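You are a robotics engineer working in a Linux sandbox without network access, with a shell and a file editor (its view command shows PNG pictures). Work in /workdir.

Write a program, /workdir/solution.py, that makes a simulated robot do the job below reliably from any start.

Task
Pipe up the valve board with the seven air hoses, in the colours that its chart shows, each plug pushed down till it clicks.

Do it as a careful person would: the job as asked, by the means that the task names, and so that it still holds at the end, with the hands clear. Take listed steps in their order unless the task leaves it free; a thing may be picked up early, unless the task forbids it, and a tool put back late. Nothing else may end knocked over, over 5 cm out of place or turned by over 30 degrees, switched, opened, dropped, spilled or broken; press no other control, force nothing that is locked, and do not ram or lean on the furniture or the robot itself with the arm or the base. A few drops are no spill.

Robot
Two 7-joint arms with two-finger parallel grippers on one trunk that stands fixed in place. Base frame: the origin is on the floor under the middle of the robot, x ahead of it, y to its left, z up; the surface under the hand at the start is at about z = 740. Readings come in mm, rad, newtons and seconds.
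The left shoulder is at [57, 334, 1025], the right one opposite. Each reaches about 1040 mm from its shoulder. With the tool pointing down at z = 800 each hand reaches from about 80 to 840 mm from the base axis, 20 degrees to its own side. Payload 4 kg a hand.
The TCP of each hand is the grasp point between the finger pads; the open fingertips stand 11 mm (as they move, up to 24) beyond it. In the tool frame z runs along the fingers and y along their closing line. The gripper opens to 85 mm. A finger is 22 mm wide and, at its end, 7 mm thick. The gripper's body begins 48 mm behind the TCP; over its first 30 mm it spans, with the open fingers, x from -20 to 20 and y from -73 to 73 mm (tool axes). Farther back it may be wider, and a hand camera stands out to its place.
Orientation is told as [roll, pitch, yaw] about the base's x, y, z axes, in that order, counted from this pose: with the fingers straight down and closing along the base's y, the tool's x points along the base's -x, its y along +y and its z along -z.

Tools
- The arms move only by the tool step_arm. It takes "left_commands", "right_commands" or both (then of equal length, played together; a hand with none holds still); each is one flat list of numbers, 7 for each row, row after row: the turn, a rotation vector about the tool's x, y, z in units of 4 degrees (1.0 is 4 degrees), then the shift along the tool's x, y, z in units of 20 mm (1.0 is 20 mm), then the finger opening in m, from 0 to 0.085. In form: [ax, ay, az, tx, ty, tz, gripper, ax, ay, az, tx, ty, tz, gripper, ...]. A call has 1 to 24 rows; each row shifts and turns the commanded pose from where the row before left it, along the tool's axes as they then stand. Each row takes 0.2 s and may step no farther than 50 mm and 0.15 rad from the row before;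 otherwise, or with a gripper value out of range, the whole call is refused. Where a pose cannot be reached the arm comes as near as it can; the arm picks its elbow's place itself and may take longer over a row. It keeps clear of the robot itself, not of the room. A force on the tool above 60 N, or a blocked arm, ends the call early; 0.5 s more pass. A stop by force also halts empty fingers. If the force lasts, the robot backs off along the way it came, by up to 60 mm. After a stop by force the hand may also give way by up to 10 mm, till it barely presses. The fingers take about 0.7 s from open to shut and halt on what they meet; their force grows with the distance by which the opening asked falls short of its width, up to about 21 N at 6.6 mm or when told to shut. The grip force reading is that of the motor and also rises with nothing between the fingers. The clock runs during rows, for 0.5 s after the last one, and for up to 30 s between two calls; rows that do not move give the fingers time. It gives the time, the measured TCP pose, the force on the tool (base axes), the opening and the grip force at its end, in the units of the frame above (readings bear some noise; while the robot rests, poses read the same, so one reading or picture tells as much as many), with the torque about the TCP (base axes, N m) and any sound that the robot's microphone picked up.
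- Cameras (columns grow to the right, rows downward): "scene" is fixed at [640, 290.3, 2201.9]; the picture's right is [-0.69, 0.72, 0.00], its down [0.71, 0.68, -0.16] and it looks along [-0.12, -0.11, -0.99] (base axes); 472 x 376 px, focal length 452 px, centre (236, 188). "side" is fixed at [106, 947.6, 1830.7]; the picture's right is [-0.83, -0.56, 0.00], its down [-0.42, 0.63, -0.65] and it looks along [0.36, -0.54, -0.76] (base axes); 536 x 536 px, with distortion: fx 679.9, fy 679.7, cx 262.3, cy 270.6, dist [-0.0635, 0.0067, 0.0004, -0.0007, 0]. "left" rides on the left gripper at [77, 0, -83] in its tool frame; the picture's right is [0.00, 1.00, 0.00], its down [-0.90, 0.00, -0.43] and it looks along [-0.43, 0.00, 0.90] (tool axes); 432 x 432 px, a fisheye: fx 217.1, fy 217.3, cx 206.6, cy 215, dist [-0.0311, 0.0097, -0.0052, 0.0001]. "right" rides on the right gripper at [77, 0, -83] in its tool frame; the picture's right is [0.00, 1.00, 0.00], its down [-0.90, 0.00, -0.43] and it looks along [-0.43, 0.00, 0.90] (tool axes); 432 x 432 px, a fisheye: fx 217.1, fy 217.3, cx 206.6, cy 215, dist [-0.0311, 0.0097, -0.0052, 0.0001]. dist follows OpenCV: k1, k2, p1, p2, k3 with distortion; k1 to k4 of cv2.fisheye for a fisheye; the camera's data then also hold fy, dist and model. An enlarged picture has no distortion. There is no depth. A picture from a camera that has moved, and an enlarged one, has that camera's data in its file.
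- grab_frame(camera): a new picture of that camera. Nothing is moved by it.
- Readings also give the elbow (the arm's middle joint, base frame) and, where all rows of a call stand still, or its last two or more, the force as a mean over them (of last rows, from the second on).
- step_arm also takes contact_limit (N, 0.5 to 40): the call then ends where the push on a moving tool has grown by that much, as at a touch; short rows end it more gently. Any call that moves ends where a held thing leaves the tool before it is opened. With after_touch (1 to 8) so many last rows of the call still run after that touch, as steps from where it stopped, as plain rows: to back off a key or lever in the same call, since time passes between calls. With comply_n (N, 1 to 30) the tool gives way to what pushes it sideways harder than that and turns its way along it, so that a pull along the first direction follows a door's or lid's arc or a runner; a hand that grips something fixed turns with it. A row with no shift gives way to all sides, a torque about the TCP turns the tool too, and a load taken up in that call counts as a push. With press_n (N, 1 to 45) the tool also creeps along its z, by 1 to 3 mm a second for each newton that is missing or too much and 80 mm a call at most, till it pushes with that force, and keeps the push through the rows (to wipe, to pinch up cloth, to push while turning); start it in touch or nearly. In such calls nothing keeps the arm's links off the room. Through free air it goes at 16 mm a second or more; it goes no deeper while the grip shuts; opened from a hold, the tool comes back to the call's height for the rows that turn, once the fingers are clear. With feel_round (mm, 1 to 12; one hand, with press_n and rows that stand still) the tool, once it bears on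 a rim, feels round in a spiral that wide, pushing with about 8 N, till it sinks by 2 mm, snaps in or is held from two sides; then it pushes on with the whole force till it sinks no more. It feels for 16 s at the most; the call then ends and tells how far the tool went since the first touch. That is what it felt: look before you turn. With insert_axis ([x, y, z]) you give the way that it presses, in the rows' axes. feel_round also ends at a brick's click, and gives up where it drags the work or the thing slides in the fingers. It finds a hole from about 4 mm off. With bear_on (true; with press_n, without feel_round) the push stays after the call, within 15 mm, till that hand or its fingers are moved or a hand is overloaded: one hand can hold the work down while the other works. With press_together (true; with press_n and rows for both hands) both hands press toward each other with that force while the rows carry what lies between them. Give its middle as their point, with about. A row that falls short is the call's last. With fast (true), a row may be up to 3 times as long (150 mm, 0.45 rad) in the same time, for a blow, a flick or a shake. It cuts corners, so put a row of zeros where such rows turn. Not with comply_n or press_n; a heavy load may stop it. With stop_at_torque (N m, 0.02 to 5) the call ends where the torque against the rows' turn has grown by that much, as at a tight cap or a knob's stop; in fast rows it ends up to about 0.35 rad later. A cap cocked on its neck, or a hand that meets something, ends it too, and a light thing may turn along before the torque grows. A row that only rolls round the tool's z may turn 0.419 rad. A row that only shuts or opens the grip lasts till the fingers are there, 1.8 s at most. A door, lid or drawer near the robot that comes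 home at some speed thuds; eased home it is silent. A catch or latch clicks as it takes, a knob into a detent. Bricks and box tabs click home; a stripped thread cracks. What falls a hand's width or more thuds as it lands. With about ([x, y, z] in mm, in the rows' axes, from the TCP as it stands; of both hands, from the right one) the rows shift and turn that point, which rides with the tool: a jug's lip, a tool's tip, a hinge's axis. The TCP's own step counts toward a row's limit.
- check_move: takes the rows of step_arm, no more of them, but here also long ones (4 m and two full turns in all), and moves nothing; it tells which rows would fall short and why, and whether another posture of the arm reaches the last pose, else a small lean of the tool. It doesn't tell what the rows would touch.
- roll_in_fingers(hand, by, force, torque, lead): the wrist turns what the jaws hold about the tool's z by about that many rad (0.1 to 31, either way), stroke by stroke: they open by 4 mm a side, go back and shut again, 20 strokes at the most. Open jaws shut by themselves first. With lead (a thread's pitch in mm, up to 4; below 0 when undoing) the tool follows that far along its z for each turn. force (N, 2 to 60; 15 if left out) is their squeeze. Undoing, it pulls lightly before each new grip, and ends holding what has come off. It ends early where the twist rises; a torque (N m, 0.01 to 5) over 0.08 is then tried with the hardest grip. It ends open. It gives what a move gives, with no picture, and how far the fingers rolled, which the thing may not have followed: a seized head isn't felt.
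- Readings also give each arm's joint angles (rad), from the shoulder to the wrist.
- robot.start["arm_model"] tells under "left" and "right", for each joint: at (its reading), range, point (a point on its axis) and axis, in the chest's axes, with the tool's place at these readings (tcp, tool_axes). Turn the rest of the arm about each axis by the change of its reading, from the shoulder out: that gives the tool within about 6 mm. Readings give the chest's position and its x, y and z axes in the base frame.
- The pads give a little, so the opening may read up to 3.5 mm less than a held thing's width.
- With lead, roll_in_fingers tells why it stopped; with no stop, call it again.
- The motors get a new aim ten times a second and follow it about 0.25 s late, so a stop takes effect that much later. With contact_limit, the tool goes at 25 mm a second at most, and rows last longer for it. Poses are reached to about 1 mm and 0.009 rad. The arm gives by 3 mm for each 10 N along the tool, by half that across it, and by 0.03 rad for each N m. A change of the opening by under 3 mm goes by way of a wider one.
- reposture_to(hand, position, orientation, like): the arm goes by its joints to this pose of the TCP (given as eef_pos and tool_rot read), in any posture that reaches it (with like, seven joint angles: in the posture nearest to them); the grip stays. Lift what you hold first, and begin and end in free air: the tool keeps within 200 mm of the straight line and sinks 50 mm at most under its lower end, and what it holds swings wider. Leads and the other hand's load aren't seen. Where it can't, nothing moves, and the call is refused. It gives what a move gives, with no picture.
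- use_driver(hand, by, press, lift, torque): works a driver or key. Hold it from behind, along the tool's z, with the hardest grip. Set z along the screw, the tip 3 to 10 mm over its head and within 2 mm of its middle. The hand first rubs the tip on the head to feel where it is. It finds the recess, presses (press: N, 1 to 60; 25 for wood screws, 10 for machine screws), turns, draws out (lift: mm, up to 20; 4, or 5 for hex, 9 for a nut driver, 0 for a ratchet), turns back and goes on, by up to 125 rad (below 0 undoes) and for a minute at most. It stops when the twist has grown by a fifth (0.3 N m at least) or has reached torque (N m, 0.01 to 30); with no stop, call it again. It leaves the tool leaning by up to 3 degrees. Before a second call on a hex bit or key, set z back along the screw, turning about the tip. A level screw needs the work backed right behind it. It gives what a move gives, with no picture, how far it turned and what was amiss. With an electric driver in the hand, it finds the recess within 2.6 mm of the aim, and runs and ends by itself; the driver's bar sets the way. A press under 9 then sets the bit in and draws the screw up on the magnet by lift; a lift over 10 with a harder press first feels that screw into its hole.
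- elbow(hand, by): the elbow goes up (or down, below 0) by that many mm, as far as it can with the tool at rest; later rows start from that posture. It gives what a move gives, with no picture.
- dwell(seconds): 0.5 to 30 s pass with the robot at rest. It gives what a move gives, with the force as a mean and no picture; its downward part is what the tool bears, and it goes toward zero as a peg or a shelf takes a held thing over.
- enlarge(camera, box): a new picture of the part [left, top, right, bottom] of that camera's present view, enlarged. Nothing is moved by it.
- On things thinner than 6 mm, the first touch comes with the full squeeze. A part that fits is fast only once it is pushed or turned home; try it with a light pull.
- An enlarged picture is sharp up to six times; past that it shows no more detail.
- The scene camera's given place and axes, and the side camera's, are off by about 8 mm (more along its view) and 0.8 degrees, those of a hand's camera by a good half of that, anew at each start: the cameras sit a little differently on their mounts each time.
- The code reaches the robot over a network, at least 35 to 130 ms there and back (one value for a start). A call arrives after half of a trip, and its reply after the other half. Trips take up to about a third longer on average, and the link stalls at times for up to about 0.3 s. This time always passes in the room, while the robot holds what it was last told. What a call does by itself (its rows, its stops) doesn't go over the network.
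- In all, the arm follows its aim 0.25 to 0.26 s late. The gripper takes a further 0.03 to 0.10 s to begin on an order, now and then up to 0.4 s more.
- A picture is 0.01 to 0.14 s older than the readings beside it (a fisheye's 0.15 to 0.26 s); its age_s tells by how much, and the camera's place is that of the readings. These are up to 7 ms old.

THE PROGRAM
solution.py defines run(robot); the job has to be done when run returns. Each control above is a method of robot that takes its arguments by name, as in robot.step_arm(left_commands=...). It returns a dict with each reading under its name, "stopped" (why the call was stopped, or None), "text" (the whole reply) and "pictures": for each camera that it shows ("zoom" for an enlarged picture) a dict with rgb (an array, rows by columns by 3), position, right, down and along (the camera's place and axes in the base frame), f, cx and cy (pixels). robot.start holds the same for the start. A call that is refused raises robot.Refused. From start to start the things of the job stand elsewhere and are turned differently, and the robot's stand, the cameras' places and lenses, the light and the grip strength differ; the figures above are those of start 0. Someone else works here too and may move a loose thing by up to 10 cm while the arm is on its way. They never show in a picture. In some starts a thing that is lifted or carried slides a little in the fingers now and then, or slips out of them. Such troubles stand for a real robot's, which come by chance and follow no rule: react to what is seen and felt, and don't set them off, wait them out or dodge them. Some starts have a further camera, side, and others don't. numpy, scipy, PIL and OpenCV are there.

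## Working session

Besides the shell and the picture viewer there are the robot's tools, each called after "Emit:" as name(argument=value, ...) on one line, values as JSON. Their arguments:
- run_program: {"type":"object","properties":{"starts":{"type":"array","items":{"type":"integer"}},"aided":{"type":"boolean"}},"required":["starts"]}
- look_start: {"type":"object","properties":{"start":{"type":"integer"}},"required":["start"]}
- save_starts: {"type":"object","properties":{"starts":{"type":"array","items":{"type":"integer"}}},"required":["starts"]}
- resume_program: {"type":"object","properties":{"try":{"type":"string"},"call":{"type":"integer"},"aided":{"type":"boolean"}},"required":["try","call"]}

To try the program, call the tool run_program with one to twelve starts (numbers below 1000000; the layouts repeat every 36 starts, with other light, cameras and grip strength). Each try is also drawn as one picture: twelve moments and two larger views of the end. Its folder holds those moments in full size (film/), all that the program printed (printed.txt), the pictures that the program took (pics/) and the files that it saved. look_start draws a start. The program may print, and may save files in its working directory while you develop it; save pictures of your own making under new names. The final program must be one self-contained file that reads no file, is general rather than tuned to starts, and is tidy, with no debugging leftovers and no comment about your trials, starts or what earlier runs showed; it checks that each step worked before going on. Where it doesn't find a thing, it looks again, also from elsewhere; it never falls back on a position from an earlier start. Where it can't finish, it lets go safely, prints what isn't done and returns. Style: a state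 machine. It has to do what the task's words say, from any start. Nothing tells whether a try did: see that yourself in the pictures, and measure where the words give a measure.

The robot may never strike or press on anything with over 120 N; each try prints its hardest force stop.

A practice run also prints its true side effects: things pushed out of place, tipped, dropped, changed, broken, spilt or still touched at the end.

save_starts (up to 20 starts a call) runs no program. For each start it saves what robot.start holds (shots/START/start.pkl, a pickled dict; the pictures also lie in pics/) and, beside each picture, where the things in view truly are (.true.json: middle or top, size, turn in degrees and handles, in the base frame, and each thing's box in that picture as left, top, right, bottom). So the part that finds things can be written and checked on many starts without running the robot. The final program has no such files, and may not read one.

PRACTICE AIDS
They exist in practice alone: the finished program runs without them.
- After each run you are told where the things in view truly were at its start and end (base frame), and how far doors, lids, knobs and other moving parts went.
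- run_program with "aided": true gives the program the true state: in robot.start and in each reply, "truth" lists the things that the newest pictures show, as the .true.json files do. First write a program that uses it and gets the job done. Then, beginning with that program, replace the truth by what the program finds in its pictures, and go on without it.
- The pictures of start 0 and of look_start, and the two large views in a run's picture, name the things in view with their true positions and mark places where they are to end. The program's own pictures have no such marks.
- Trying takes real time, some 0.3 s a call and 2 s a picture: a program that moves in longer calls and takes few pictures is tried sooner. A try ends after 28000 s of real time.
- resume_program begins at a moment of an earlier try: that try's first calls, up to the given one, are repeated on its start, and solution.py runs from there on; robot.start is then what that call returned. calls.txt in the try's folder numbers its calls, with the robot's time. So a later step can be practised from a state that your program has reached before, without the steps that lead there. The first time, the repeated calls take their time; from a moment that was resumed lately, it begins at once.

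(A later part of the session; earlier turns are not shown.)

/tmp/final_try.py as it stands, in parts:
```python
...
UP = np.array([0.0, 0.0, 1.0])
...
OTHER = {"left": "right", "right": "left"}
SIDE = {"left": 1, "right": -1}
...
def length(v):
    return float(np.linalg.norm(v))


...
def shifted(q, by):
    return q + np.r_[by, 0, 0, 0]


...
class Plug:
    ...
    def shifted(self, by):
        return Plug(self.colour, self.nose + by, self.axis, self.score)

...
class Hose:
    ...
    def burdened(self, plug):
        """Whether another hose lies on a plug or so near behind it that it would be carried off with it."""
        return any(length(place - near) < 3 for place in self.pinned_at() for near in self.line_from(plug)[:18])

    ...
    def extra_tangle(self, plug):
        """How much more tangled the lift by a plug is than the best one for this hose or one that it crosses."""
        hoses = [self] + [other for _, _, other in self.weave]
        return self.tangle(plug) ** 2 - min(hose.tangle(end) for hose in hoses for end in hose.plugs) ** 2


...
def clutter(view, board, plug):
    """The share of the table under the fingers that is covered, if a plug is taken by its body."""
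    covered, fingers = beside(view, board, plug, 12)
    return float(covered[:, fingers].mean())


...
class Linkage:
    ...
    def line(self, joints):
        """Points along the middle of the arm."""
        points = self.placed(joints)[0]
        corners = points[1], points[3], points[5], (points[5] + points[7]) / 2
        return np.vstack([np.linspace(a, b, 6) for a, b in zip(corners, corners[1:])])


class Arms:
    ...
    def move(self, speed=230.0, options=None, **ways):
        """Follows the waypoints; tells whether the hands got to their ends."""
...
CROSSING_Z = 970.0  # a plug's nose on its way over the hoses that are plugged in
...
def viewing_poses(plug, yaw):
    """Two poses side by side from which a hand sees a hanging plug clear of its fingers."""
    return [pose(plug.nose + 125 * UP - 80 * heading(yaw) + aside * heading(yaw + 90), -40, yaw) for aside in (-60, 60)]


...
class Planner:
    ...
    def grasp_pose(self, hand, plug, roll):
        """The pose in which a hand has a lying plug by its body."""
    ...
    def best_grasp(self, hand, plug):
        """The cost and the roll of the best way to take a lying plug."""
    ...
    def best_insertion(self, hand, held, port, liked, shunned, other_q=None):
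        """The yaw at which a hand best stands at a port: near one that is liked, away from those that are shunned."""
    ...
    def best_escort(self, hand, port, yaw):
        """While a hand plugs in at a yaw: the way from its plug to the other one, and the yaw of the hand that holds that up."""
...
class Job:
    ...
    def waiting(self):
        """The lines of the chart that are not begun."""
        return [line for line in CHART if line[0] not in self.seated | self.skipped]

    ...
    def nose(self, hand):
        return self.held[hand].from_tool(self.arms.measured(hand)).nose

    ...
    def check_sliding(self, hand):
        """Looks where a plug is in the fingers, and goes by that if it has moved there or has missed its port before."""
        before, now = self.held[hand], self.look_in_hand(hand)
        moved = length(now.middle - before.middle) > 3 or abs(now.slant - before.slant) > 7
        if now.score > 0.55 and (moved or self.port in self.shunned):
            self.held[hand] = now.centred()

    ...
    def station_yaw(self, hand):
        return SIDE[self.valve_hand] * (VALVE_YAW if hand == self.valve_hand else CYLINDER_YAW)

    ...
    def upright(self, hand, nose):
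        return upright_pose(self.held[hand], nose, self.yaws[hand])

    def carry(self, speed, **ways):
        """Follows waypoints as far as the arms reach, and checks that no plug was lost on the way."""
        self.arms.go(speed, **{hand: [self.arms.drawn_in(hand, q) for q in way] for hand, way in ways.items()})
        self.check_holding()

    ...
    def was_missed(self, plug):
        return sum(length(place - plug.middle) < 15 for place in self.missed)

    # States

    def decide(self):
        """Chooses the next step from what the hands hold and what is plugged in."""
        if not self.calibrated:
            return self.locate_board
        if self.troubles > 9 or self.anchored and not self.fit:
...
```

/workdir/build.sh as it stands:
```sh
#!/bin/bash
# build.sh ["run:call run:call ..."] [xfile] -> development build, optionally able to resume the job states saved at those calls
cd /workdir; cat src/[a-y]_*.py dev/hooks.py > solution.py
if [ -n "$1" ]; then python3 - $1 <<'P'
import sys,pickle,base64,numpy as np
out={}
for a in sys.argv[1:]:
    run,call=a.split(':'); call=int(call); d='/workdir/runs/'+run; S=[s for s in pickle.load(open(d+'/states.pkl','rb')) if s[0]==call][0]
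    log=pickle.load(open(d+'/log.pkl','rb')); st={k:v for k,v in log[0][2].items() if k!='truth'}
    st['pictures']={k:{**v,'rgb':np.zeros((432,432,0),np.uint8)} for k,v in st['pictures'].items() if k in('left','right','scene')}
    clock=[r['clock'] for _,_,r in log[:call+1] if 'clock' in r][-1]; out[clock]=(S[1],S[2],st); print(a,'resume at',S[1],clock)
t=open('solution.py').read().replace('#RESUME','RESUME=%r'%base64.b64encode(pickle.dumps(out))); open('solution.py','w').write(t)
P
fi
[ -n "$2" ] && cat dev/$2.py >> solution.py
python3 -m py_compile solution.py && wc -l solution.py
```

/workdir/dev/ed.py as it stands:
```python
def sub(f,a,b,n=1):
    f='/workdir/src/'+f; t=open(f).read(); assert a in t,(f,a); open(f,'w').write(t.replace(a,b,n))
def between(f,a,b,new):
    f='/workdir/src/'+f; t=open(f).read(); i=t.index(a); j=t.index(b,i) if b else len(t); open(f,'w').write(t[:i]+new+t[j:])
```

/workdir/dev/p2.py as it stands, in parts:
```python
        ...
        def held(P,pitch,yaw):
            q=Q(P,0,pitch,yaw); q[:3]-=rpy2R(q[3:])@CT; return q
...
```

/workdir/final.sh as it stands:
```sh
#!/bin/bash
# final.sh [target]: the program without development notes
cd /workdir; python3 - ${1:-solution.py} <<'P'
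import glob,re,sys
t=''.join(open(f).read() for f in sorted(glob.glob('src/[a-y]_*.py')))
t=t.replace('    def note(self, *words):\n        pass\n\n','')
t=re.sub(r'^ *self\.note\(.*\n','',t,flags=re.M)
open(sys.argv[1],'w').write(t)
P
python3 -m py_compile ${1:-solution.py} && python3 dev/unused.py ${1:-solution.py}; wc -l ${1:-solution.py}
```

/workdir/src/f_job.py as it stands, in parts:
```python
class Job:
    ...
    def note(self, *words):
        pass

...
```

```bash
cd /workdir && sed -n 301,570p src/f_job.py
```

```text
        arms, hand, plug = self.arms, self.hand, self.plug
        roll = self.planner.best_grasp(hand, plug)[1]
        planned = self.planner.grasp_pose(hand, plug, roll)

        def above(height, shift=0.0):
            q = self.planner.grasp_pose(hand, plug.shifted(shift * plug.level), roll)
            return shifted(on_turn(q, planned[5]), height * UP)

        aside = unit(np.cross(UP, plug.axis))
        aside *= np.sign(aside @ (arms.shoulder[hand] - plug.nose))
        arms.grip[hand] = 21.0
        arms.travel(hand, arms.drawn_in(hand, shifted(planned, 85 * UP + 65 * aside)), 900)
        views = [arms.look(hand, plug.middle, 60)]
        sight = (self.view.position - plug.middle) / (self.view.position - plug.middle)[2]
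        guesses = [plug.dipped(dip).shifted(sight * rise) for rise, dip in ((0, 0), (4, 15), (10, 0), (14, 20), (25, 30))]
        self.missed.append(plug.middle)
        plug = fit_lying(views, guesses, spread=(20, 20, 5), lean=0.1).grounded(self.board, views[-1].position)
        self.note("first look", plug)
        if plug.score < 0.5:
            raise Trouble("the plug is not where it lay")
        shift = next((shift for shift in landings(views[0], self.board, plug) if self.planner.room(above(0, shift)) > -3), 0)
        arms.go(**{hand: [above(60), above(30)]})
        views.append(arms.look(hand, plug.middle))
        plug = fit_lying(views, [plug, plug.dipped(0).grounded(self.board, views[0].position)])
        plug = plug.grounded(self.board, views[-1].position)
        self.note("second look", plug)
        if plug.score < 0.4:
            raise Trouble("the two looks at the plug disagree")
        arms.go(100, **{hand: above(15, shift)})
        arms.settle(hand, above(15, shift))
        arms.move(options={"contact_limit": 6}, **{hand: above(0, shift)})
        self.note("down", shift, arms.measured(hand) - above(0, shift), arms.force(hand), bool(arms.reading["stopped"]))
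        if arms.measured(hand)[2] > above(5, shift)[2]:
            raise Trouble("a finger has come down on something")
        if abs(shift) > 6:
            arms.move(options={"contact_limit": 5}, **{hand: shifted(arms.aim[hand], (3 * np.sign(shift) - shift) * plug.level)})
            self.note("slid", arms.measured(hand) - above(0), arms.force(hand), bool(arms.reading["stopped"]))
        self.close_on(hand, plug)
        self.carry(120, **{hand: [shifted(arms.aim[hand], 50 * UP), np.r_[self.lifting_place(), arms.aim[hand][3:]]]})
        self.missed.pop()
        return self.decide

    def hang(self):
        """Lifts the held plug till the other one hangs free and any hose lifted along has slid off; then to the station."""
        arms, (holder,) = self.arms, self.held
        hoisted = arms.drawn_in(holder, self.holding_pose(holder, HOISTED))
        if arms.aim[holder][2] < hoisted[2] - 120:
            self.rest(OTHER[holder])
            arms.swing(holder, self.planner.best_hoist(holder, np.r_[arms.aim[holder][:2], hoisted[2:]]))
        arms.swing(holder, hoisted)
        self.check_holding()
        return self.take

    def change_places(self):
        """The lower hand goes up with its plug and the upper one comes down past it; unless that sits well, it lets go."""
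        arms = self.arms
        giver, holder = sorted(HANDS, key=lambda hand: -arms.aim[hand][2])
        start, yaw = dict(arms.aim), self.station_yaw(giver)
        end = {holder: self.holding_pose(holder, HOISTED)}
        place = dangling(self.held[holder], end[holder]).nose + 25 * UP - 20 * heading(yaw)
        apart = unit(heading(self.station_yaw(holder)) - heading(yaw))
        rolls = self.held[giver].slant > 60
        end[giver] = pose(place, -min(self.held[giver].slant, HOLDING_PITCH), yaw, self.held[giver].nose)
        ways = {holder: [], giver: []}
        for share in np.linspace(0, 1, 13)[1:]:
            for hand, out in ((holder, -90), (giver, 130)):
                ways[hand].append(shifted(start[hand] + share * (end[hand] - start[hand]), out * np.sin(np.pi * share) * apart))
            if rolls:
                ways[giver][-1] = rolled(ways[giver][-1], start[giver], end[giver], share)
        self.carry(160, **ways)
        if giver in self.fit:
            self.fit = [holder, giver]
            return self.decide
        self.let_go(giver, 45, back=60)
        return self.take

    def take(self):
        """The free hand looks from two sides at the station, before and after the free plug is let down to it."""
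        arms, (holder,) = self.arms, self.held
        hand, lowered = OTHER[holder], self.holding_pose(holder)
        expected, befores = dangling(self.held[holder], lowered), []
        looks = viewing_poses(expected, self.station_yaw(hand))[::SIDE[self.valve_hand] * (1 if hand != self.valve_hand else -1)]
        self.failed_takes += 1
        arms.grip[hand] = 60.0
        arms.swing(hand, looks[0])
        for q in looks:
            self.carry(150, **{hand: [q]})
            befores.append(arms.look(hand, expected.middle, 90))
        self.carry(50, **{holder: [lowered]})
        if not self.comes_to_rest(hand, expected):
            self.calm(hand, expected)
            self.comes_to_rest(hand, expected)
        second = arms.look(hand, expected.middle, 90)
        self.carry(150, **{hand: [looks[0]]})
        self.hand, self.plug = hand, find_hanging([arms.look(hand, expected.middle, 90), second], befores, expected)
        self.note("expected", expected)
        self.note("taker sees", self.plug)
        if self.plug.score < 0.45:
            raise Trouble("no plug is seen to hang at the station")
        return self.grip_hanging

    def grip_hanging(self):
        """Shuts the fingers on the hanging plug and checks how it sits; after a miss the hand leans farther off the hose."""
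        arms, hand, plug = self.arms, self.hand, self.plug
        q = taking_pose(plug, self.station_yaw(hand), SLANTED.slant + (2 if self.failed_takes < 2 else 7))
        if abs(plug.to_tool(q).axis[1]) > 0.15 or self.planner.strain(hand, q) == np.inf:
            raise Trouble("the plug does not hang well for taking")
        arms.grip[hand] = 32.0
        self.carry(120, **{hand: way_in(q)[:-1]})
        self.carry(60, **{hand: [q]})
        arms.settle(hand, q)
        self.close_on(hand, plug)
        seen = self.look_in_hand(hand)
        self.note("in hand", hand, "expected", self.held[hand])
        self.note("in hand", hand, "taken", seen)
        self.held[hand] = seen.centred()
        if seen.score < 0.55 or length(seen.middle - SLANTED.middle) > 4.5 or not 19 < seen.slant < 43:
            raise Trouble("the plug does not sit well in the fingers")
        self.fit.append(hand)
        self.failed_takes = 0
        self.carry(80, **{hand: [shifted(arms.aim[hand], 30 * UP)]})
        return self.decide

    def bring_to_valve(self):
        """Brings the lower plug over its valve while the other hand holds the hose up and away."""
        self.hand, name = self.valve_hand, self.line[0]
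        port, other = self.board.port(name), OTHER[self.valve_hand]
        yaw = self.planner.best_insertion(self.hand, self.held[self.hand], name, SIDE[self.hand] * 270, self.shunned.get(name, ()))
        escort, other_yaw = self.planner.best_escort(self.hand, name, yaw)
        self.yaws = {self.hand: yaw, other: other_yaw}
        self.note("line", name, self.hand, round(yaw), round(other_yaw), escort)
        for speed, places in ((160, [np.r_[place[:2], CROSSING_Z] for place in (self.nose(self.hand), port)]), (100, [port + 20 * UP])):
            self.carry(speed, **{hand: [self.upright(hand, place + (hand == other) * escort) for place in places] for hand in HANDS})
        self.check_sliding(self.hand)
        return self.enter

    def bring_to_cylinder(self):
        (hand,) = self.fit
        self.hand, name = hand, self.line[1]
        port = self.board.port(name)
        self.rest(OTHER[hand])
        toward_valve = azimuth(self.board.port(self.line[0]) - port)
        self.yaws[hand] = self.planner.best_insertion(hand, self.held[hand], name, toward_valve, self.shunned.get(name, ()),
                                                      self.arms.aim[OTHER[hand]])
        self.note("cylinder", name, round(self.yaws[hand]), round(toward_valve))
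        self.carry(140, **{hand: [self.upright(hand, port + 150 * UP)]})
        self.carry(80, **{hand: [self.upright(hand, port + 20 * UP)]})
        self.check_sliding(hand)
        return self.enter

    def enter(self):
        """Sets the plug's tip into its port, by feel where it meets the rim; a hose that lies over the port is brushed aside."""
        arms, hand, name = self.arms, self.hand, self.port
        port = self.board.port(name)
        self.shunned.setdefault(name, []).append(self.yaws[hand])
        for brushing in (None, 180, 90):
            if brushing:
                side = port + 18 * heading(self.yaws[hand] + brushing)
                self.carry(40, **{hand: [shifted(arms.aim[hand], (port + 25 * UP - self.nose(hand)) * UP)]})
                self.check_sliding(hand)
                places = side + 25 * UP, side + 14 * UP, 1.5 * port - 0.5 * side + 14 * UP, port + 15 * UP
                self.carry(40, **{hand: [self.upright(hand, place) for place in places]})
            arms.settle(hand, self.upright(hand, port + 16 * UP), within=0.5)
            arms.move(options={"contact_limit": 3}, **{hand: self.upright(hand, port + 4 * UP)})
            self.note("entered", name, self.nose(hand) - port, arms.force(hand), bool(arms.reading["stopped"]))
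            touch = self.nose(hand)[2] - port[2]
            if touch > 8:
                arms.feel_down(hand, 6, 6)
                self.note("felt", name, self.nose(hand) - port)
            self.check_holding()
            off = self.nose(hand) - port
            if "snap" in arms.heard or off[2] < max(8.5, touch - 5) and length(off[:2]) < 6:
                return self.push_home
        raise Trouble("the plug does not find " + name)

    def push_home(self):
        """Pushes the plug down till it clicks; where it binds, tilts it a little about its tip and pushes again."""
        arms, hand, name = self.arms, self.hand, self.port
        port, start, tip = self.board.port(name), arms.measured(hand), self.held[hand].at(TIP_LENGTH)
        pivot, inward = arms.point(hand, tip), unit((arms.shoulder[hand] - port) * [1, 1, 0])
        for tilt in (0, 7, -7):
            if tilt and "snap" not in arms.heard:
                arms.move(20, **{hand: [start, pose(pivot, start[4] + tilt, start[5], tip, start[3])]})
            if "snap" not in arms.heard:
                way = 4 * inward + (port - 15 * UP - self.nose(hand)) * UP
                arms.move(options={"contact_limit": 24}, **{hand: shifted(arms.measured(hand), way)})
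                self.note("pushed", name, tilt, self.nose(hand) - port, arms.heard, arms.force(hand))
            if "snap" in arms.heard:
                self.seated.add(name)
                self.troubles, self.missed, self.failed = 0, [], None
                self.line = None if name == self.line[1] else self.line
                return self.release
        raise Trouble("the plug does not click into " + name)

    def release(self):
        arms, hand = self.arms, self.hand
        arms.move(**{hand: arms.measured(hand)})
        self.note("peek")
        self.let_go(hand, 24)
        back = shifted(drawn_back(arms.aim[hand], 70), -15 * heading(arms.aim[hand][5]))
        arms.go(50, **{hand: arms.drawn_in(hand, drawn_back(arms.aim[hand], 30))})
        arms.go(50, options={"contact_limit": 4}, **{hand: [arms.drawn_in(hand, q) for q in (back, at_height(back, TRAVEL_Z))]})
        self.rest(hand)
        self.note("peek")
        return self.decide

    def lay_down(self):
        """Lays the hose on the table at a hand's side, or its free end beside its valve, and lets go of it."""
        arms = self.arms
        if len(self.held) == 2:
            self.let_go(min(HANDS, key=lambda hand: arms.aim[hand][2]), 45, back=60)
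        (hand,) = self.held
        self.rest(OTHER[hand])
        if not self.anchored:
            over = self.side_pose(hand, -170, 340, 1150, 0, 180)
            arms.swing(hand, self.planner.best_hoist(hand, np.r_[over[:2], arms.aim[hand][2:]]))
            arms.swing(hand, over)
            arms.go(120, **{hand: self.side_pose(hand, -50, 340, 830, 0, 180)})
        arms.move(options={"contact_limit": 3}, **{hand: at_height(arms.aim[hand], TABLE_Z + (90 if self.anchored else 30))})
        self.let_go(hand, 45, back=60)
        return self.decide

    def skip_line(self):
        self.skipped.add(self.line[0])
        self.line, self.troubles, self.missed = None, 0, []
        return self.decide

    def recover(self):
        """Takes stock of the hands after a step that did not work, and brings them up into free air."""
        arms = self.arms
        self.troubles += 1
        if self.troubles > 14 or self.troubles > 3 and not self.calibrated:
            return self.finish
        if "other arm" in arms.reading["text"]:
            arms.part()
        for hand in list(self.held):
            if not 0.7 < arms.opening(hand) < 15:
                self.let_go(hand, 45, back=60)
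        self.fit = [hand for hand in self.fit if self.has_plug(hand)]
        for hand in set(HANDS) - set(self.held):
            if arms.aim[hand][2] < TRAVEL_Z - 20:
                arms.go(100, **{hand: arms.drawn_in(hand, drawn_back(arms.aim[hand], 50))})
        heights = sorted(arms.aim[hand][2] for hand in self.held)
        rise = max((least - z for least, z in zip((TRAVEL_Z, HANGING_Z), heights)), default=0)
        rise = min(rise, HANGING_Z - max(heights, default=0))
        if rise > 20:
            arms.move(100, **{hand: arms.drawn_in(hand, shifted(arms.aim[hand], rise * UP)) for hand in self.held})
        first_miss = self.failed in (self.enter, self.push_home) and len(self.shunned[self.port]) % 2
        if len(self.held) == 2 and not first_miss:
            self.let_go(min(HANDS, key=lambda hand: (self.has_plug(hand), arms.aim[hand][2])), 45, back=60)
        return self.decide

    def finish(self):
        for hand in HANDS if self.board else ():
            try:
                if hand in self.held:
                    self.let_go(hand, 45, back=45)
                self.rest(hand)
            except Trouble as trouble:
                print("The %s hand could not be drawn clear: %s" % (hand, trouble))
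        missing = [port for line in CHART for port in line[:2] if port not in self.seated]
        print("Not plugged in: " + ", ".join(missing) if missing else "All fourteen plugs have clicked into their ports.")
        if self.arms.popped:
            print("Not done: a plug was heard to come out of its port again.")
        return None


def run(robot):
    Job(robot).run()
```

```bash
cd /workdir && cat dev/ed.py dev/unused.py dev/all.sh py; awk 'length>120 {print FILENAME":"FNR":"length}' /tmp/final_try.py | wc -l; awk 'length>128 {print FNR":"length": "$0}' /tmp/final_try.py
```

```text
def sub(f,a,b,n=1):
    f='/workdir/src/'+f; t=open(f).read(); assert a in t,(f,a); open(f,'w').write(t.replace(a,b,n))
def between(f,a,b,new):
    f='/workdir/src/'+f; t=open(f).read(); i=t.index(a); j=t.index(b,i) if b else len(t); open(f,'w').write(t[:i]+new+t[j:])
import ast,sys,re
t=open(sys.argv[1]).read(); T=ast.parse(t); names=set()
for n in ast.walk(T):
    if isinstance(n,(ast.FunctionDef,ast.ClassDef)): names.add(n.name)
    if isinstance(n,ast.Name) and isinstance(n.ctx,ast.Store): names.add(n.id)
    if isinstance(n,ast.Attribute) and isinstance(n.ctx,ast.Store): names.add(n.attr)
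used={n.id for n in ast.walk(T) if isinstance(n,ast.Name) and isinstance(n.ctx,ast.Load)}|{n.attr for n in ast.walk(T) if isinstance(n,ast.Attribute) and isinstance(n.ctx,ast.Load)}
print('unused',sorted(names-used))
for f in ast.walk(T):
    if isinstance(f,ast.FunctionDef):
        st={n.id for n in ast.walk(f) if isinstance(n,ast.Name) and isinstance(n.ctx,ast.Store)}|{a.arg for a in f.args.args}
        ld={n.id for n in ast.walk(f) if isinstance(n,ast.Name) and isinstance(n.ctx,ast.Load)}
        if st-ld-{'_','self'}: print(f.name,st-ld-{'_'})
print('long lines',[i+1 for i,l in enumerate(t.split('\n')) if len(l)>130])
cd /workdir/dev; (python3 fake.py $(seq -s, 0 17) $@ > /tmp/f1 & python3 fake.py $(seq -s, 18 35) $@ > /tmp/f2; wait); cat /tmp/f1 /tmp/f2 | grep -v "^All" | grep -v "rep[0-9]* $" | cut -c1-260
#!/bin/bash
54
1153:129:         """While a hand plugs in at a yaw: the way from its plug to the other one, and the yaw of the hand that holds that up."""
1156:129:         for (back, up), toward, turned in itertools.product(((100, 225), (150, 190), (190, 150)), (10, 25, 40), (0, 15, 30, 45)):
1407:137:                     cost = self.planner.best_grasp(hand, plug)[0] + 300 * clutter(view, self.board, plug) + 50 * max(0.7 - plug.score, 0)
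1428:132:             pinches.append((cost + 400 * clutter(self.view, self.board, piece) + 4 * i, self.planner.grasp_pose(hand, piece, roll)))
1430:130:             swept = sum(clutter(self.view, self.board, plug.shifted(share * distance * way)) * share for share in (0.33, 0.67, 1))
1484:129:             arms.move(options={"contact_limit": 5}, **{hand: shifted(arms.aim[hand], (3 * np.sign(shift) - shift) * plug.level)})
1529:129:         looks = viewing_poses(expected, self.station_yaw(hand))[::SIDE[self.valve_hand] * (1 if hand != self.valve_hand else -1)]
1571:131:         yaw = self.planner.best_insertion(self.hand, self.held[self.hand], name, SIDE[self.hand] * 270, self.shunned.get(name, ()))
1574:136:         for speed, places in ((160, [np.r_[place[:2], CROSSING_Z] for place in (self.nose(self.hand), port)]), (100, [port + 20 * UP])):
1575:133:             self.carry(speed, **{hand: [self.upright(hand, place + (hand == other) * escort) for place in places] for hand in HANDS})
1593:129:         """Sets the plug's tip into its port, by feel where it meets the rim; a hose that lies over the port is brushed aside."""
```

```bash
cd /workdir && rm -rf old/src_043 && cp -r src old/src_043 && cat > dev/e44.py <<'P'
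from ed import *
sub('e_plan.py','''        """While a hand plugs in at a yaw: the way from its plug to the other one, and the yaw of the hand that holds that up."""
''','''        """While a hand plugs in at a yaw: the way from its plug to the other one, and the other hand's yaw."""
''')
sub('e_plan.py','''        for (back, up), toward, turned in itertools.product(((100, 225), (150, 190), (190, 150)), (10, 25, 40), (0, 15, 30, 45)):
''','''        offsets = (100, 225), (150, 190), (190, 150)
        for (back, up), toward, turned in itertools.product(offsets, (10, 25, 40), (0, 15, 30, 45)):
''')
sub('f_job.py','''                    cost = self.planner.best_grasp(hand, plug)[0] + 300 * clutter(view, self.board, plug) + 50 * max(0.7 - plug.score, 0)
                    cost += 150 * (len(hose.plugs) < 2) + 100 * self.was_missed(plug) + 600 * hose.burdened(plug)
                    cost += 50 * hose.extra_tangle(plug) - 40 * bool(hose.weave) + 200 * (hand != line[3])
                    cost += 30 * rank + sum(300 for inner in waiting[:rank] if inner[3] == line[3])
                    options.append((cost, line, hand, hose, plug, view))
''','''                    cost = self.picking_cost(hand, view, hose, plug) + 200 * (hand != line[3])
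                    cost += 30 * rank + sum(300 for inner in waiting[:rank] if inner[3] == line[3])
                    options.append((cost, line, hand, hose, plug, view))
''')
sub('f_job.py','''        return sum(length(place - plug.middle) < 15 for place in self.missed)
''','''        return sum(length(place - plug.middle) < 15 for place in self.missed)

    def picking_cost(self, hand, view, hose, plug):
        """Small for a plug that is clearly seen, easy to take and whose hose comes free of the others."""
        doubt = 50 * max(0.7 - plug.score, 0) + 150 * (len(hose.plugs) < 2) + 100 * self.was_missed(plug)
        tangle = 600 * hose.burdened(plug) + 50 * hose.extra_tangle(plug) - 40 * bool(hose.weave)
        return self.planner.best_grasp(hand, plug)[0] + 300 * clutter(view, self.board, plug) + doubt + tangle
''')
sub('f_job.py','''            pinches.append((cost + 400 * clutter(self.view, self.board, piece) + 4 * i, self.planner.grasp_pose(hand, piece, roll)))
''','''            cost += 400 * clutter(self.view, self.board, piece) + 4 * i
            pinches.append((cost, self.planner.grasp_pose(hand, piece, roll)))
''')
sub('f_job.py','''            swept = sum(clutter(self.view, self.board, plug.shifted(share * distance * way)) * share for share in (0.33, 0.67, 1))
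''','''            swept = sum(k * clutter(self.view, self.board, plug.shifted(k * distance * way)) for k in (0.33, 0.67, 1))
''')
sub('f_job.py','''            arms.move(options={"contact_limit": 5}, **{hand: shifted(arms.aim[hand], (3 * np.sign(shift) - shift) * plug.level)})
''','''            slide = (3 * np.sign(shift) - shift) * plug.level
            arms.move(options={"contact_limit": 5}, **{hand: shifted(arms.aim[hand], slide)})
''')
sub('f_job.py','''        looks = viewing_poses(expected, self.station_yaw(hand))[::SIDE[self.valve_hand] * (1 if hand != self.valve_hand else -1)]
''','''        looks = viewing_poses(expected, self.station_yaw(hand))[::-SIDE[hand]]
''')
between('f_job.py','''        self.hand, name = self.valve_hand, self.line[0]
''','''        return self.enter

    def bring_to_cylinder''','''        hand, other, name = self.valve_hand, OTHER[self.valve_hand], self.line[0]
        port = self.board.port(name)
        yaw = self.planner.best_insertion(hand, self.held[hand], name, SIDE[hand] * 270, self.shunned.get(name, ()))
        escort, other_yaw = self.planner.best_escort(hand, name, yaw)
        self.hand, self.yaws = hand, {hand: yaw, other: other_yaw}
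        self.note("line", name, hand, round(yaw), round(other_yaw), escort)
        crossing = [np.r_[place[:2], CROSSING_Z] for place in (self.nose(hand), port)]
        for speed, places in ((160, crossing), (100, [port + 20 * UP])):
            self.carry(speed, **{hand: [self.upright(hand, place) for place in places],
                                 other: [self.upright(other, place + escort) for place in places]})
        self.check_sliding(hand)
''')
sub('f_job.py','''"""Sets the plug's tip into its port, by feel where it meets the rim; a hose that lies over the port is brushed aside."""''',
 '''"""Sets the plug's tip into its port, by feel where it meets the rim; a hose over the port is brushed aside."""''')
P
./py dev/e44.py && ./final.sh /tmp/final_try.py; awk 'length>120 {print FNR":"length": "$0}' /tmp/final_try.py | cut -c1-170
```

```text
unused ['_', '__init__']
long lines []
1714 /tmp/final_try.py
17:121: # The chart, in the order of work: each line's valve port, its other port, its hose's colour, and the hand for the valve.
261:123:     """The board's place and the camera's mount that best explain (view, port, pixel) sightings, and what error is left."""
282:125:         warp = cv2.findTransformECC(now.mean(axis=2), behind.mean(axis=2), np.eye(2, 3, dtype=np.float32), cv2.MOTION_AFFINE,
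322:122:         guesses.append((length(ends[0] - ends[1]) / 20 + 4 * doubt(np.mean(ends, axis=0)) - a - b, np.mean(ends, axis=0)))
325:127:     for gap, scatter, kept in ((1.4, 3.0, 60), (1.1, 1.4, 40), (0.8, 0.9, 20), (0.6, 0.5, 10), (0.45, 0.3, 5), (0.4, 0.15, 1)):
346:123:     edges = [(np.c_[zero + s, r * np.cos(angles), r * np.sin(angles)], np.c_[zero + 1, zero, zero]) for s, r, _, _ in RIMS]
353:122:     """For each of many places of a plug: how far an image's channels drop across each edge, outward or toward the tip."""
358:123:     rear, front = (view.sample(image, view.project(noses[:, None] + (points + k * normals) @ frames)) for k in (-gap, gap))
455:121:         """In the base frame: moved along its line of sight onto the table or the plate, unless it is well above them."""
514:127:     best, best_yaw = plug_scores(view.sample(likeness(view.rgb, colour), pixels) * view.shows(pixels), cell, range(0, 180, 10))
619:121:         self.weave = []  # where along the line it crosses another hose, whether it is the lower one there, and that hose
667:126:         lines, angles, scores = np.concatenate([lines[parents[kept]], points[kept, None]], axis=1), angles[kept], scores[kept]
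683:122:         line, mate = trace_hose(view, tints[plug.colour], plug, [other for other in plugs if other.colour == plug.colour])
717:121:     """A map in mm of what other plugs and hoses cover along a lying plug, and its columns that the fingers pass over."""
731:122:     """Shifts along a lying plug at which the fingers may come down, by how clear of other plugs and how near they are."""
733:124:     bulky = cv2.morphologyEx(covered.astype(np.uint8), cv2.MORPH_OPEN, cv2.getStructuringElement(cv2.MORPH_ELLIPSE, (7, 7)))
774:125:         lean = np.arccos(unit(to_wrist)[2]) - np.arccos((span ** 2 + UPPER_ARM ** 2 - FOREARM ** 2) / (2 * span * UPPER_ARM))
778:122:         twist, fold, spin = np.arctan2(hand[1, 2], hand[0, 2]), np.arccos(hand[2, 2]), np.arctan2(hand[2, 1], -hand[2, 0])
829:127:         return on_turn(np.r_[self.reading[hand + "_eef_pos"], np.degrees(self.reading[hand + "_tool_rot"])], self.aim[hand][5])
904:123:         self.move(options={"press_n": force, "feel_round": radius, "insert_axis": down.tolist()}, **{hand: self.aim[hand]})
971:121:         """The pose, shifted off the wall and toward the shoulder as far as the wrist's size and the arm's length ask."""
1002:122: # What stands about, as boxes in the board's frame: the valves, the air block and cylinders, the bin, the tools, the wall.
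1051:121:     """A pose with the axes that a hand has on its way between two poses half a turn apart, rolling about its fingers."""
1087:128:         arches = [np.add(PORTS[a], np.subtract(PORTS[b], PORTS[a]) * (1 - np.cos(angles)) / 2) + UP * (35 + 70 * np.sin(angles))
1090:126:         return sum(max(20 - (np.linalg.norm(arch[:, None] - centres, axis=2) - HAND_BALLS[:, 3]).min(), 0) for arch in arches)
1096:126:         if not 300 < span < REACH or not 8 < self.arms.wound(hand, q) < 352 or fold > 113 or max(abs(twist), abs(spin)) > 172:
1159:125:             cost = 0.1 * abs(back - 150) + turned ** 2 / 60 + 1.5 * max(angle_between(way * [1, 1, 0], heading(yaw)) - 50, 0)
1235:121:         """Looks where a plug is in the fingers, and goes by that if it has moved there or has missed its port before."""
1334:121:         """Where a picked plug goes first: straight up, or over what pins its hose, which must not drop off the table."""
1370:123:             arms.travel(hand, pose([380 + 60 * (self.troubles % 3), SIDE[hand] * 200, 1100], 0, SIDE[hand] * 30), TRAVEL_Z)
1406:123:         """Chooses the next line and a plug for it: inner ports first, and of crossed hoses the one that comes out best."""
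1423:124:         return self.spread if self.was_missed(self.plug) and self.troubles < 7 and self.failed != self.spread else self.pick
1450:123:             arms.go(60, **{hand: [arms.drawn_in(hand, shifted(q, by)) for by in (12 * UP, drag + 12 * UP, drag + 7 * UP)]})
1472:122:         guesses = [plug.dipped(dip).shifted(sight * rise) for rise, dip in ((0, 0), (4, 15), (10, 0), (14, 20), (25, 30))]
1477:125:         shift = next((shift for shift in landings(views[0], self.board, plug) if self.planner.room(above(0, shift)) > -3), 0)
1498:124:         """Lifts the held plug till the other one hangs free and any hose lifted along has slid off; then to the station."""
1509:123:         """The lower hand goes up with its plug and the upper one comes down past it; unless that sits well, it lets go."""
1521:128:                 ways[hand].append(shifted(start[hand] + share * (end[hand] - start[hand]), out * np.sin(np.pi * share) * apart))
1555:125:         """Shuts the fingers on the hanging plug and checks how it sits; after a miss the hand leans farther off the hose."""
1594:124:         self.yaws[hand] = self.planner.best_insertion(hand, self.held[hand], name, toward_valve, self.shunned.get(name, ()),
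1648:128:         arms.go(50, options={"contact_limit": 4}, **{hand: [arms.drawn_in(hand, q) for q in (back, at_height(back, TRAVEL_Z))]})
1664:125:         arms.move(options={"contact_limit": 3}, **{hand: at_height(arms.aim[hand], TABLE_Z + (90 if self.anchored else 30))})
1707:122:         print("Not plugged in: " + ", ".join(missing) if missing else "All fourteen plugs have clicked into their ports.")
```

```bash
cd /workdir && ./build.sh && time bash dev/all.sh | head -20; cat dev/hooks.py | head -80
```

```text
1815 solution.py
0 [696. 112.] t758 cpu4 rep52 1B bring_to_valve elbowwall 1; P bring_to_valve elbowwall 1
1 [752. 112.] t774 cpu4 rep52  locate_board lj3 78
3 [656. -88.] t760 cpu4 rep52  locate_board rj3 69
8 [596. -32.] t757 cpu4 rep52  locate_board rj3 71
16 [644. -88.] t758 cpu4 rep52  locate_board rj3 77
18 [700.  68.] t765 cpu4 rep53  locate_board lj3 81;  locate_board ldev 180
21 [656. -84.] t760 cpu4 rep52  locate_board rj3 74
32 [596.   8.] t758 cpu3 rep52  locate_board lj3 80
33 [604. -44.] t759 cpu4 rep52  locate_board rj3 77


import pickle as _pk, time as _tm, traceback as _tb
np.set_printoptions(linewidth=200,suppress=True,precision=1)
class Logged:
    def __init__(s,robot):
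        s._r=robot; s.start=robot.start; s.Refused=robot.Refused; s.log=[('start',{},robot.start)]; s.t0=_tm.time(); s.f=open('notes.txt','w'); s.clock=0; s.truth=None; s.npic=0
    def __getattr__(s,name):
        def f(**k):
            r=getattr(s._r,name)(**k); s.log.append((name,k,r)); s.clock=r.get('clock',s.clock); s.truth=r.get('truth',s.truth)
            for l in r['text'].split('\n'):
                if 'heard' in l or 'out of reach' in l or 'first touch' in l: s.write('   >>',l[:260])
            if r['stopped'] and 'as much as was asked' not in r['stopped']: s.write('   STOP',r['stopped'][:200])
            for h in HANDS:
                if h+'_wrist_force' in r and length(r[h+'_wrist_force'])>6: s.write('   force',h,r[h+'_wrist_force'])
            return r
        return f
    def write(s,*w): print('%3d %5.1f %4.0f'%(len(s.log)-1,s.clock,_tm.time()-s.t0),*w,file=s.f,flush=True)
    def save(s): _pk.dump(s.log,open('log.pkl','wb'))
Plug.__repr__=lambda p:'<%s %s az%.0f dip%.0f sl%.0f s%.2f%s>'%(p.colour,p.nose,azimuth(p.axis),p.dip,p.slant,p.score,'') if length(p.nose)<100 else '<%s %s az%.0f dip%.0f s%.2f%s>'%(p.colour,p.nose,azimuth(p.axis),p.dip,p.score,'')
def _note(self,*w):
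    R=self.robot; extra=[]
    if w[0]=='peek':
        p=SCENE or R._r.start['pictures'].get('scene')
        if p:
            d=(self.board.to_base([-70,0,820])-p['position'])@np.column_stack([p[k] for k in('right','down','along')]); u,v=(np.array([p['cx'],p['cy']])+p['f']*d[:2]/d[2]).astype(int).tolist()
            R.enlarge(camera='scene',box=[u-80,v-80,u+80,v+80])
        return
    if w[0] in('in hand','second look','taker sees') and R.truth:
        p=w[-1]; h=w[1] if w[0]=='in hand' else None
        if h: p=p.from_tool(self.arms.measured(h))
        T=[t for t in R.truth if t['name']==p.colour+' hose plug']
        if T:
            t=min(T,key=lambda t:length(t['centre']-p.at(-11.5))); d=t['centre']-p.at(-11.5)
            if h: d=d@tool_axes(self.arms.measured(h)[3:])
            if length(d)<40: extra=['| T-e',d,'tilt %d/%d'%(t['tilt'],round(90-p.dip))]
    R.write(*[round(x,2) if isinstance(x,float) else x for x in w],*extra)
    if w[0]=='state': R.states.append((len(R.log)-1,w[1],_pk.dumps(_enc(self))))
Job.note=_note
Arms.note=lambda s,*w:s.robot.write(*w)
def _enc(o):
    if isinstance(o,(Job,Arms,Planner,Board,Plug)):
        return {'__c':type(o).__name__,'d':{k:_enc(v) for k,v in o.__dict__.items() if k not in('robot','mate','reading','linkage','view','hose') and not callable(v) and not (isinstance(o,Planner) and k in('arms','board'))}}
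    if isinstance(o,dict): return {k:_enc(v) for k,v in o.items()}
    if isinstance(o,(list,tuple)): return type(o)(_enc(v) for v in o)
    return o
def _dec(o):
    if isinstance(o,dict) and '__c' in o:
        x=object.__new__(globals()[o['__c']]); x.mate=None; x.curl=0; x.__dict__.update({k:_dec(v) for k,v in o['d'].items()}); return x
    if isinstance(o,dict): return {k:_dec(v) for k,v in o.items()}
    if isinstance(o,(list,tuple)): return type(o)(_dec(v) for v in o)
    return o
RESUME=SCENE=None
#RESUME
def run(robot):
    robot=Logged(robot); robot.states=[]
    try:
        if RESUME:
            import base64
            all_=_pk.loads(base64.b64decode(RESUME)); name,blob,start=all_[min(all_,key=lambda c:abs(c-robot.start.get('clock',0)))]; globals()['SCENE']=start['pictures'].get('scene'); real=robot.start; robot.start=start; job=Job(robot)
            old=_dec(_pk.loads(blob)); job.arms.__dict__.update(old.arms.__dict__); old.arms=job.arms
            job.planner=Planner(job.arms,old.board,old.seated); job.planner.__dict__.update(old.planner.__dict__); old.planner=job.planner; job.planner.seated=old.seated
            job.__dict__.update(old.__dict__); job.arms.reading=real if 'left_eef_pos' in real else robot.dwell(seconds=0.5)
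            first=[getattr(job,name)]; dec=job.decide
            def decide(): return first.pop() if first else dec()
            job.decide=decide; job.run()
        else: Job(robot).run()
    except SystemExit: pass
    except Exception: robot.write(_tb.format_exc()); print('CRASH',_tb.format_exc()[-300:])
    finally: robot.save(); _pk.dump(robot.states,open('states.pkl','wb'))
real	1m6.078s
user	2m9.575s
sys	0m0.189s
```

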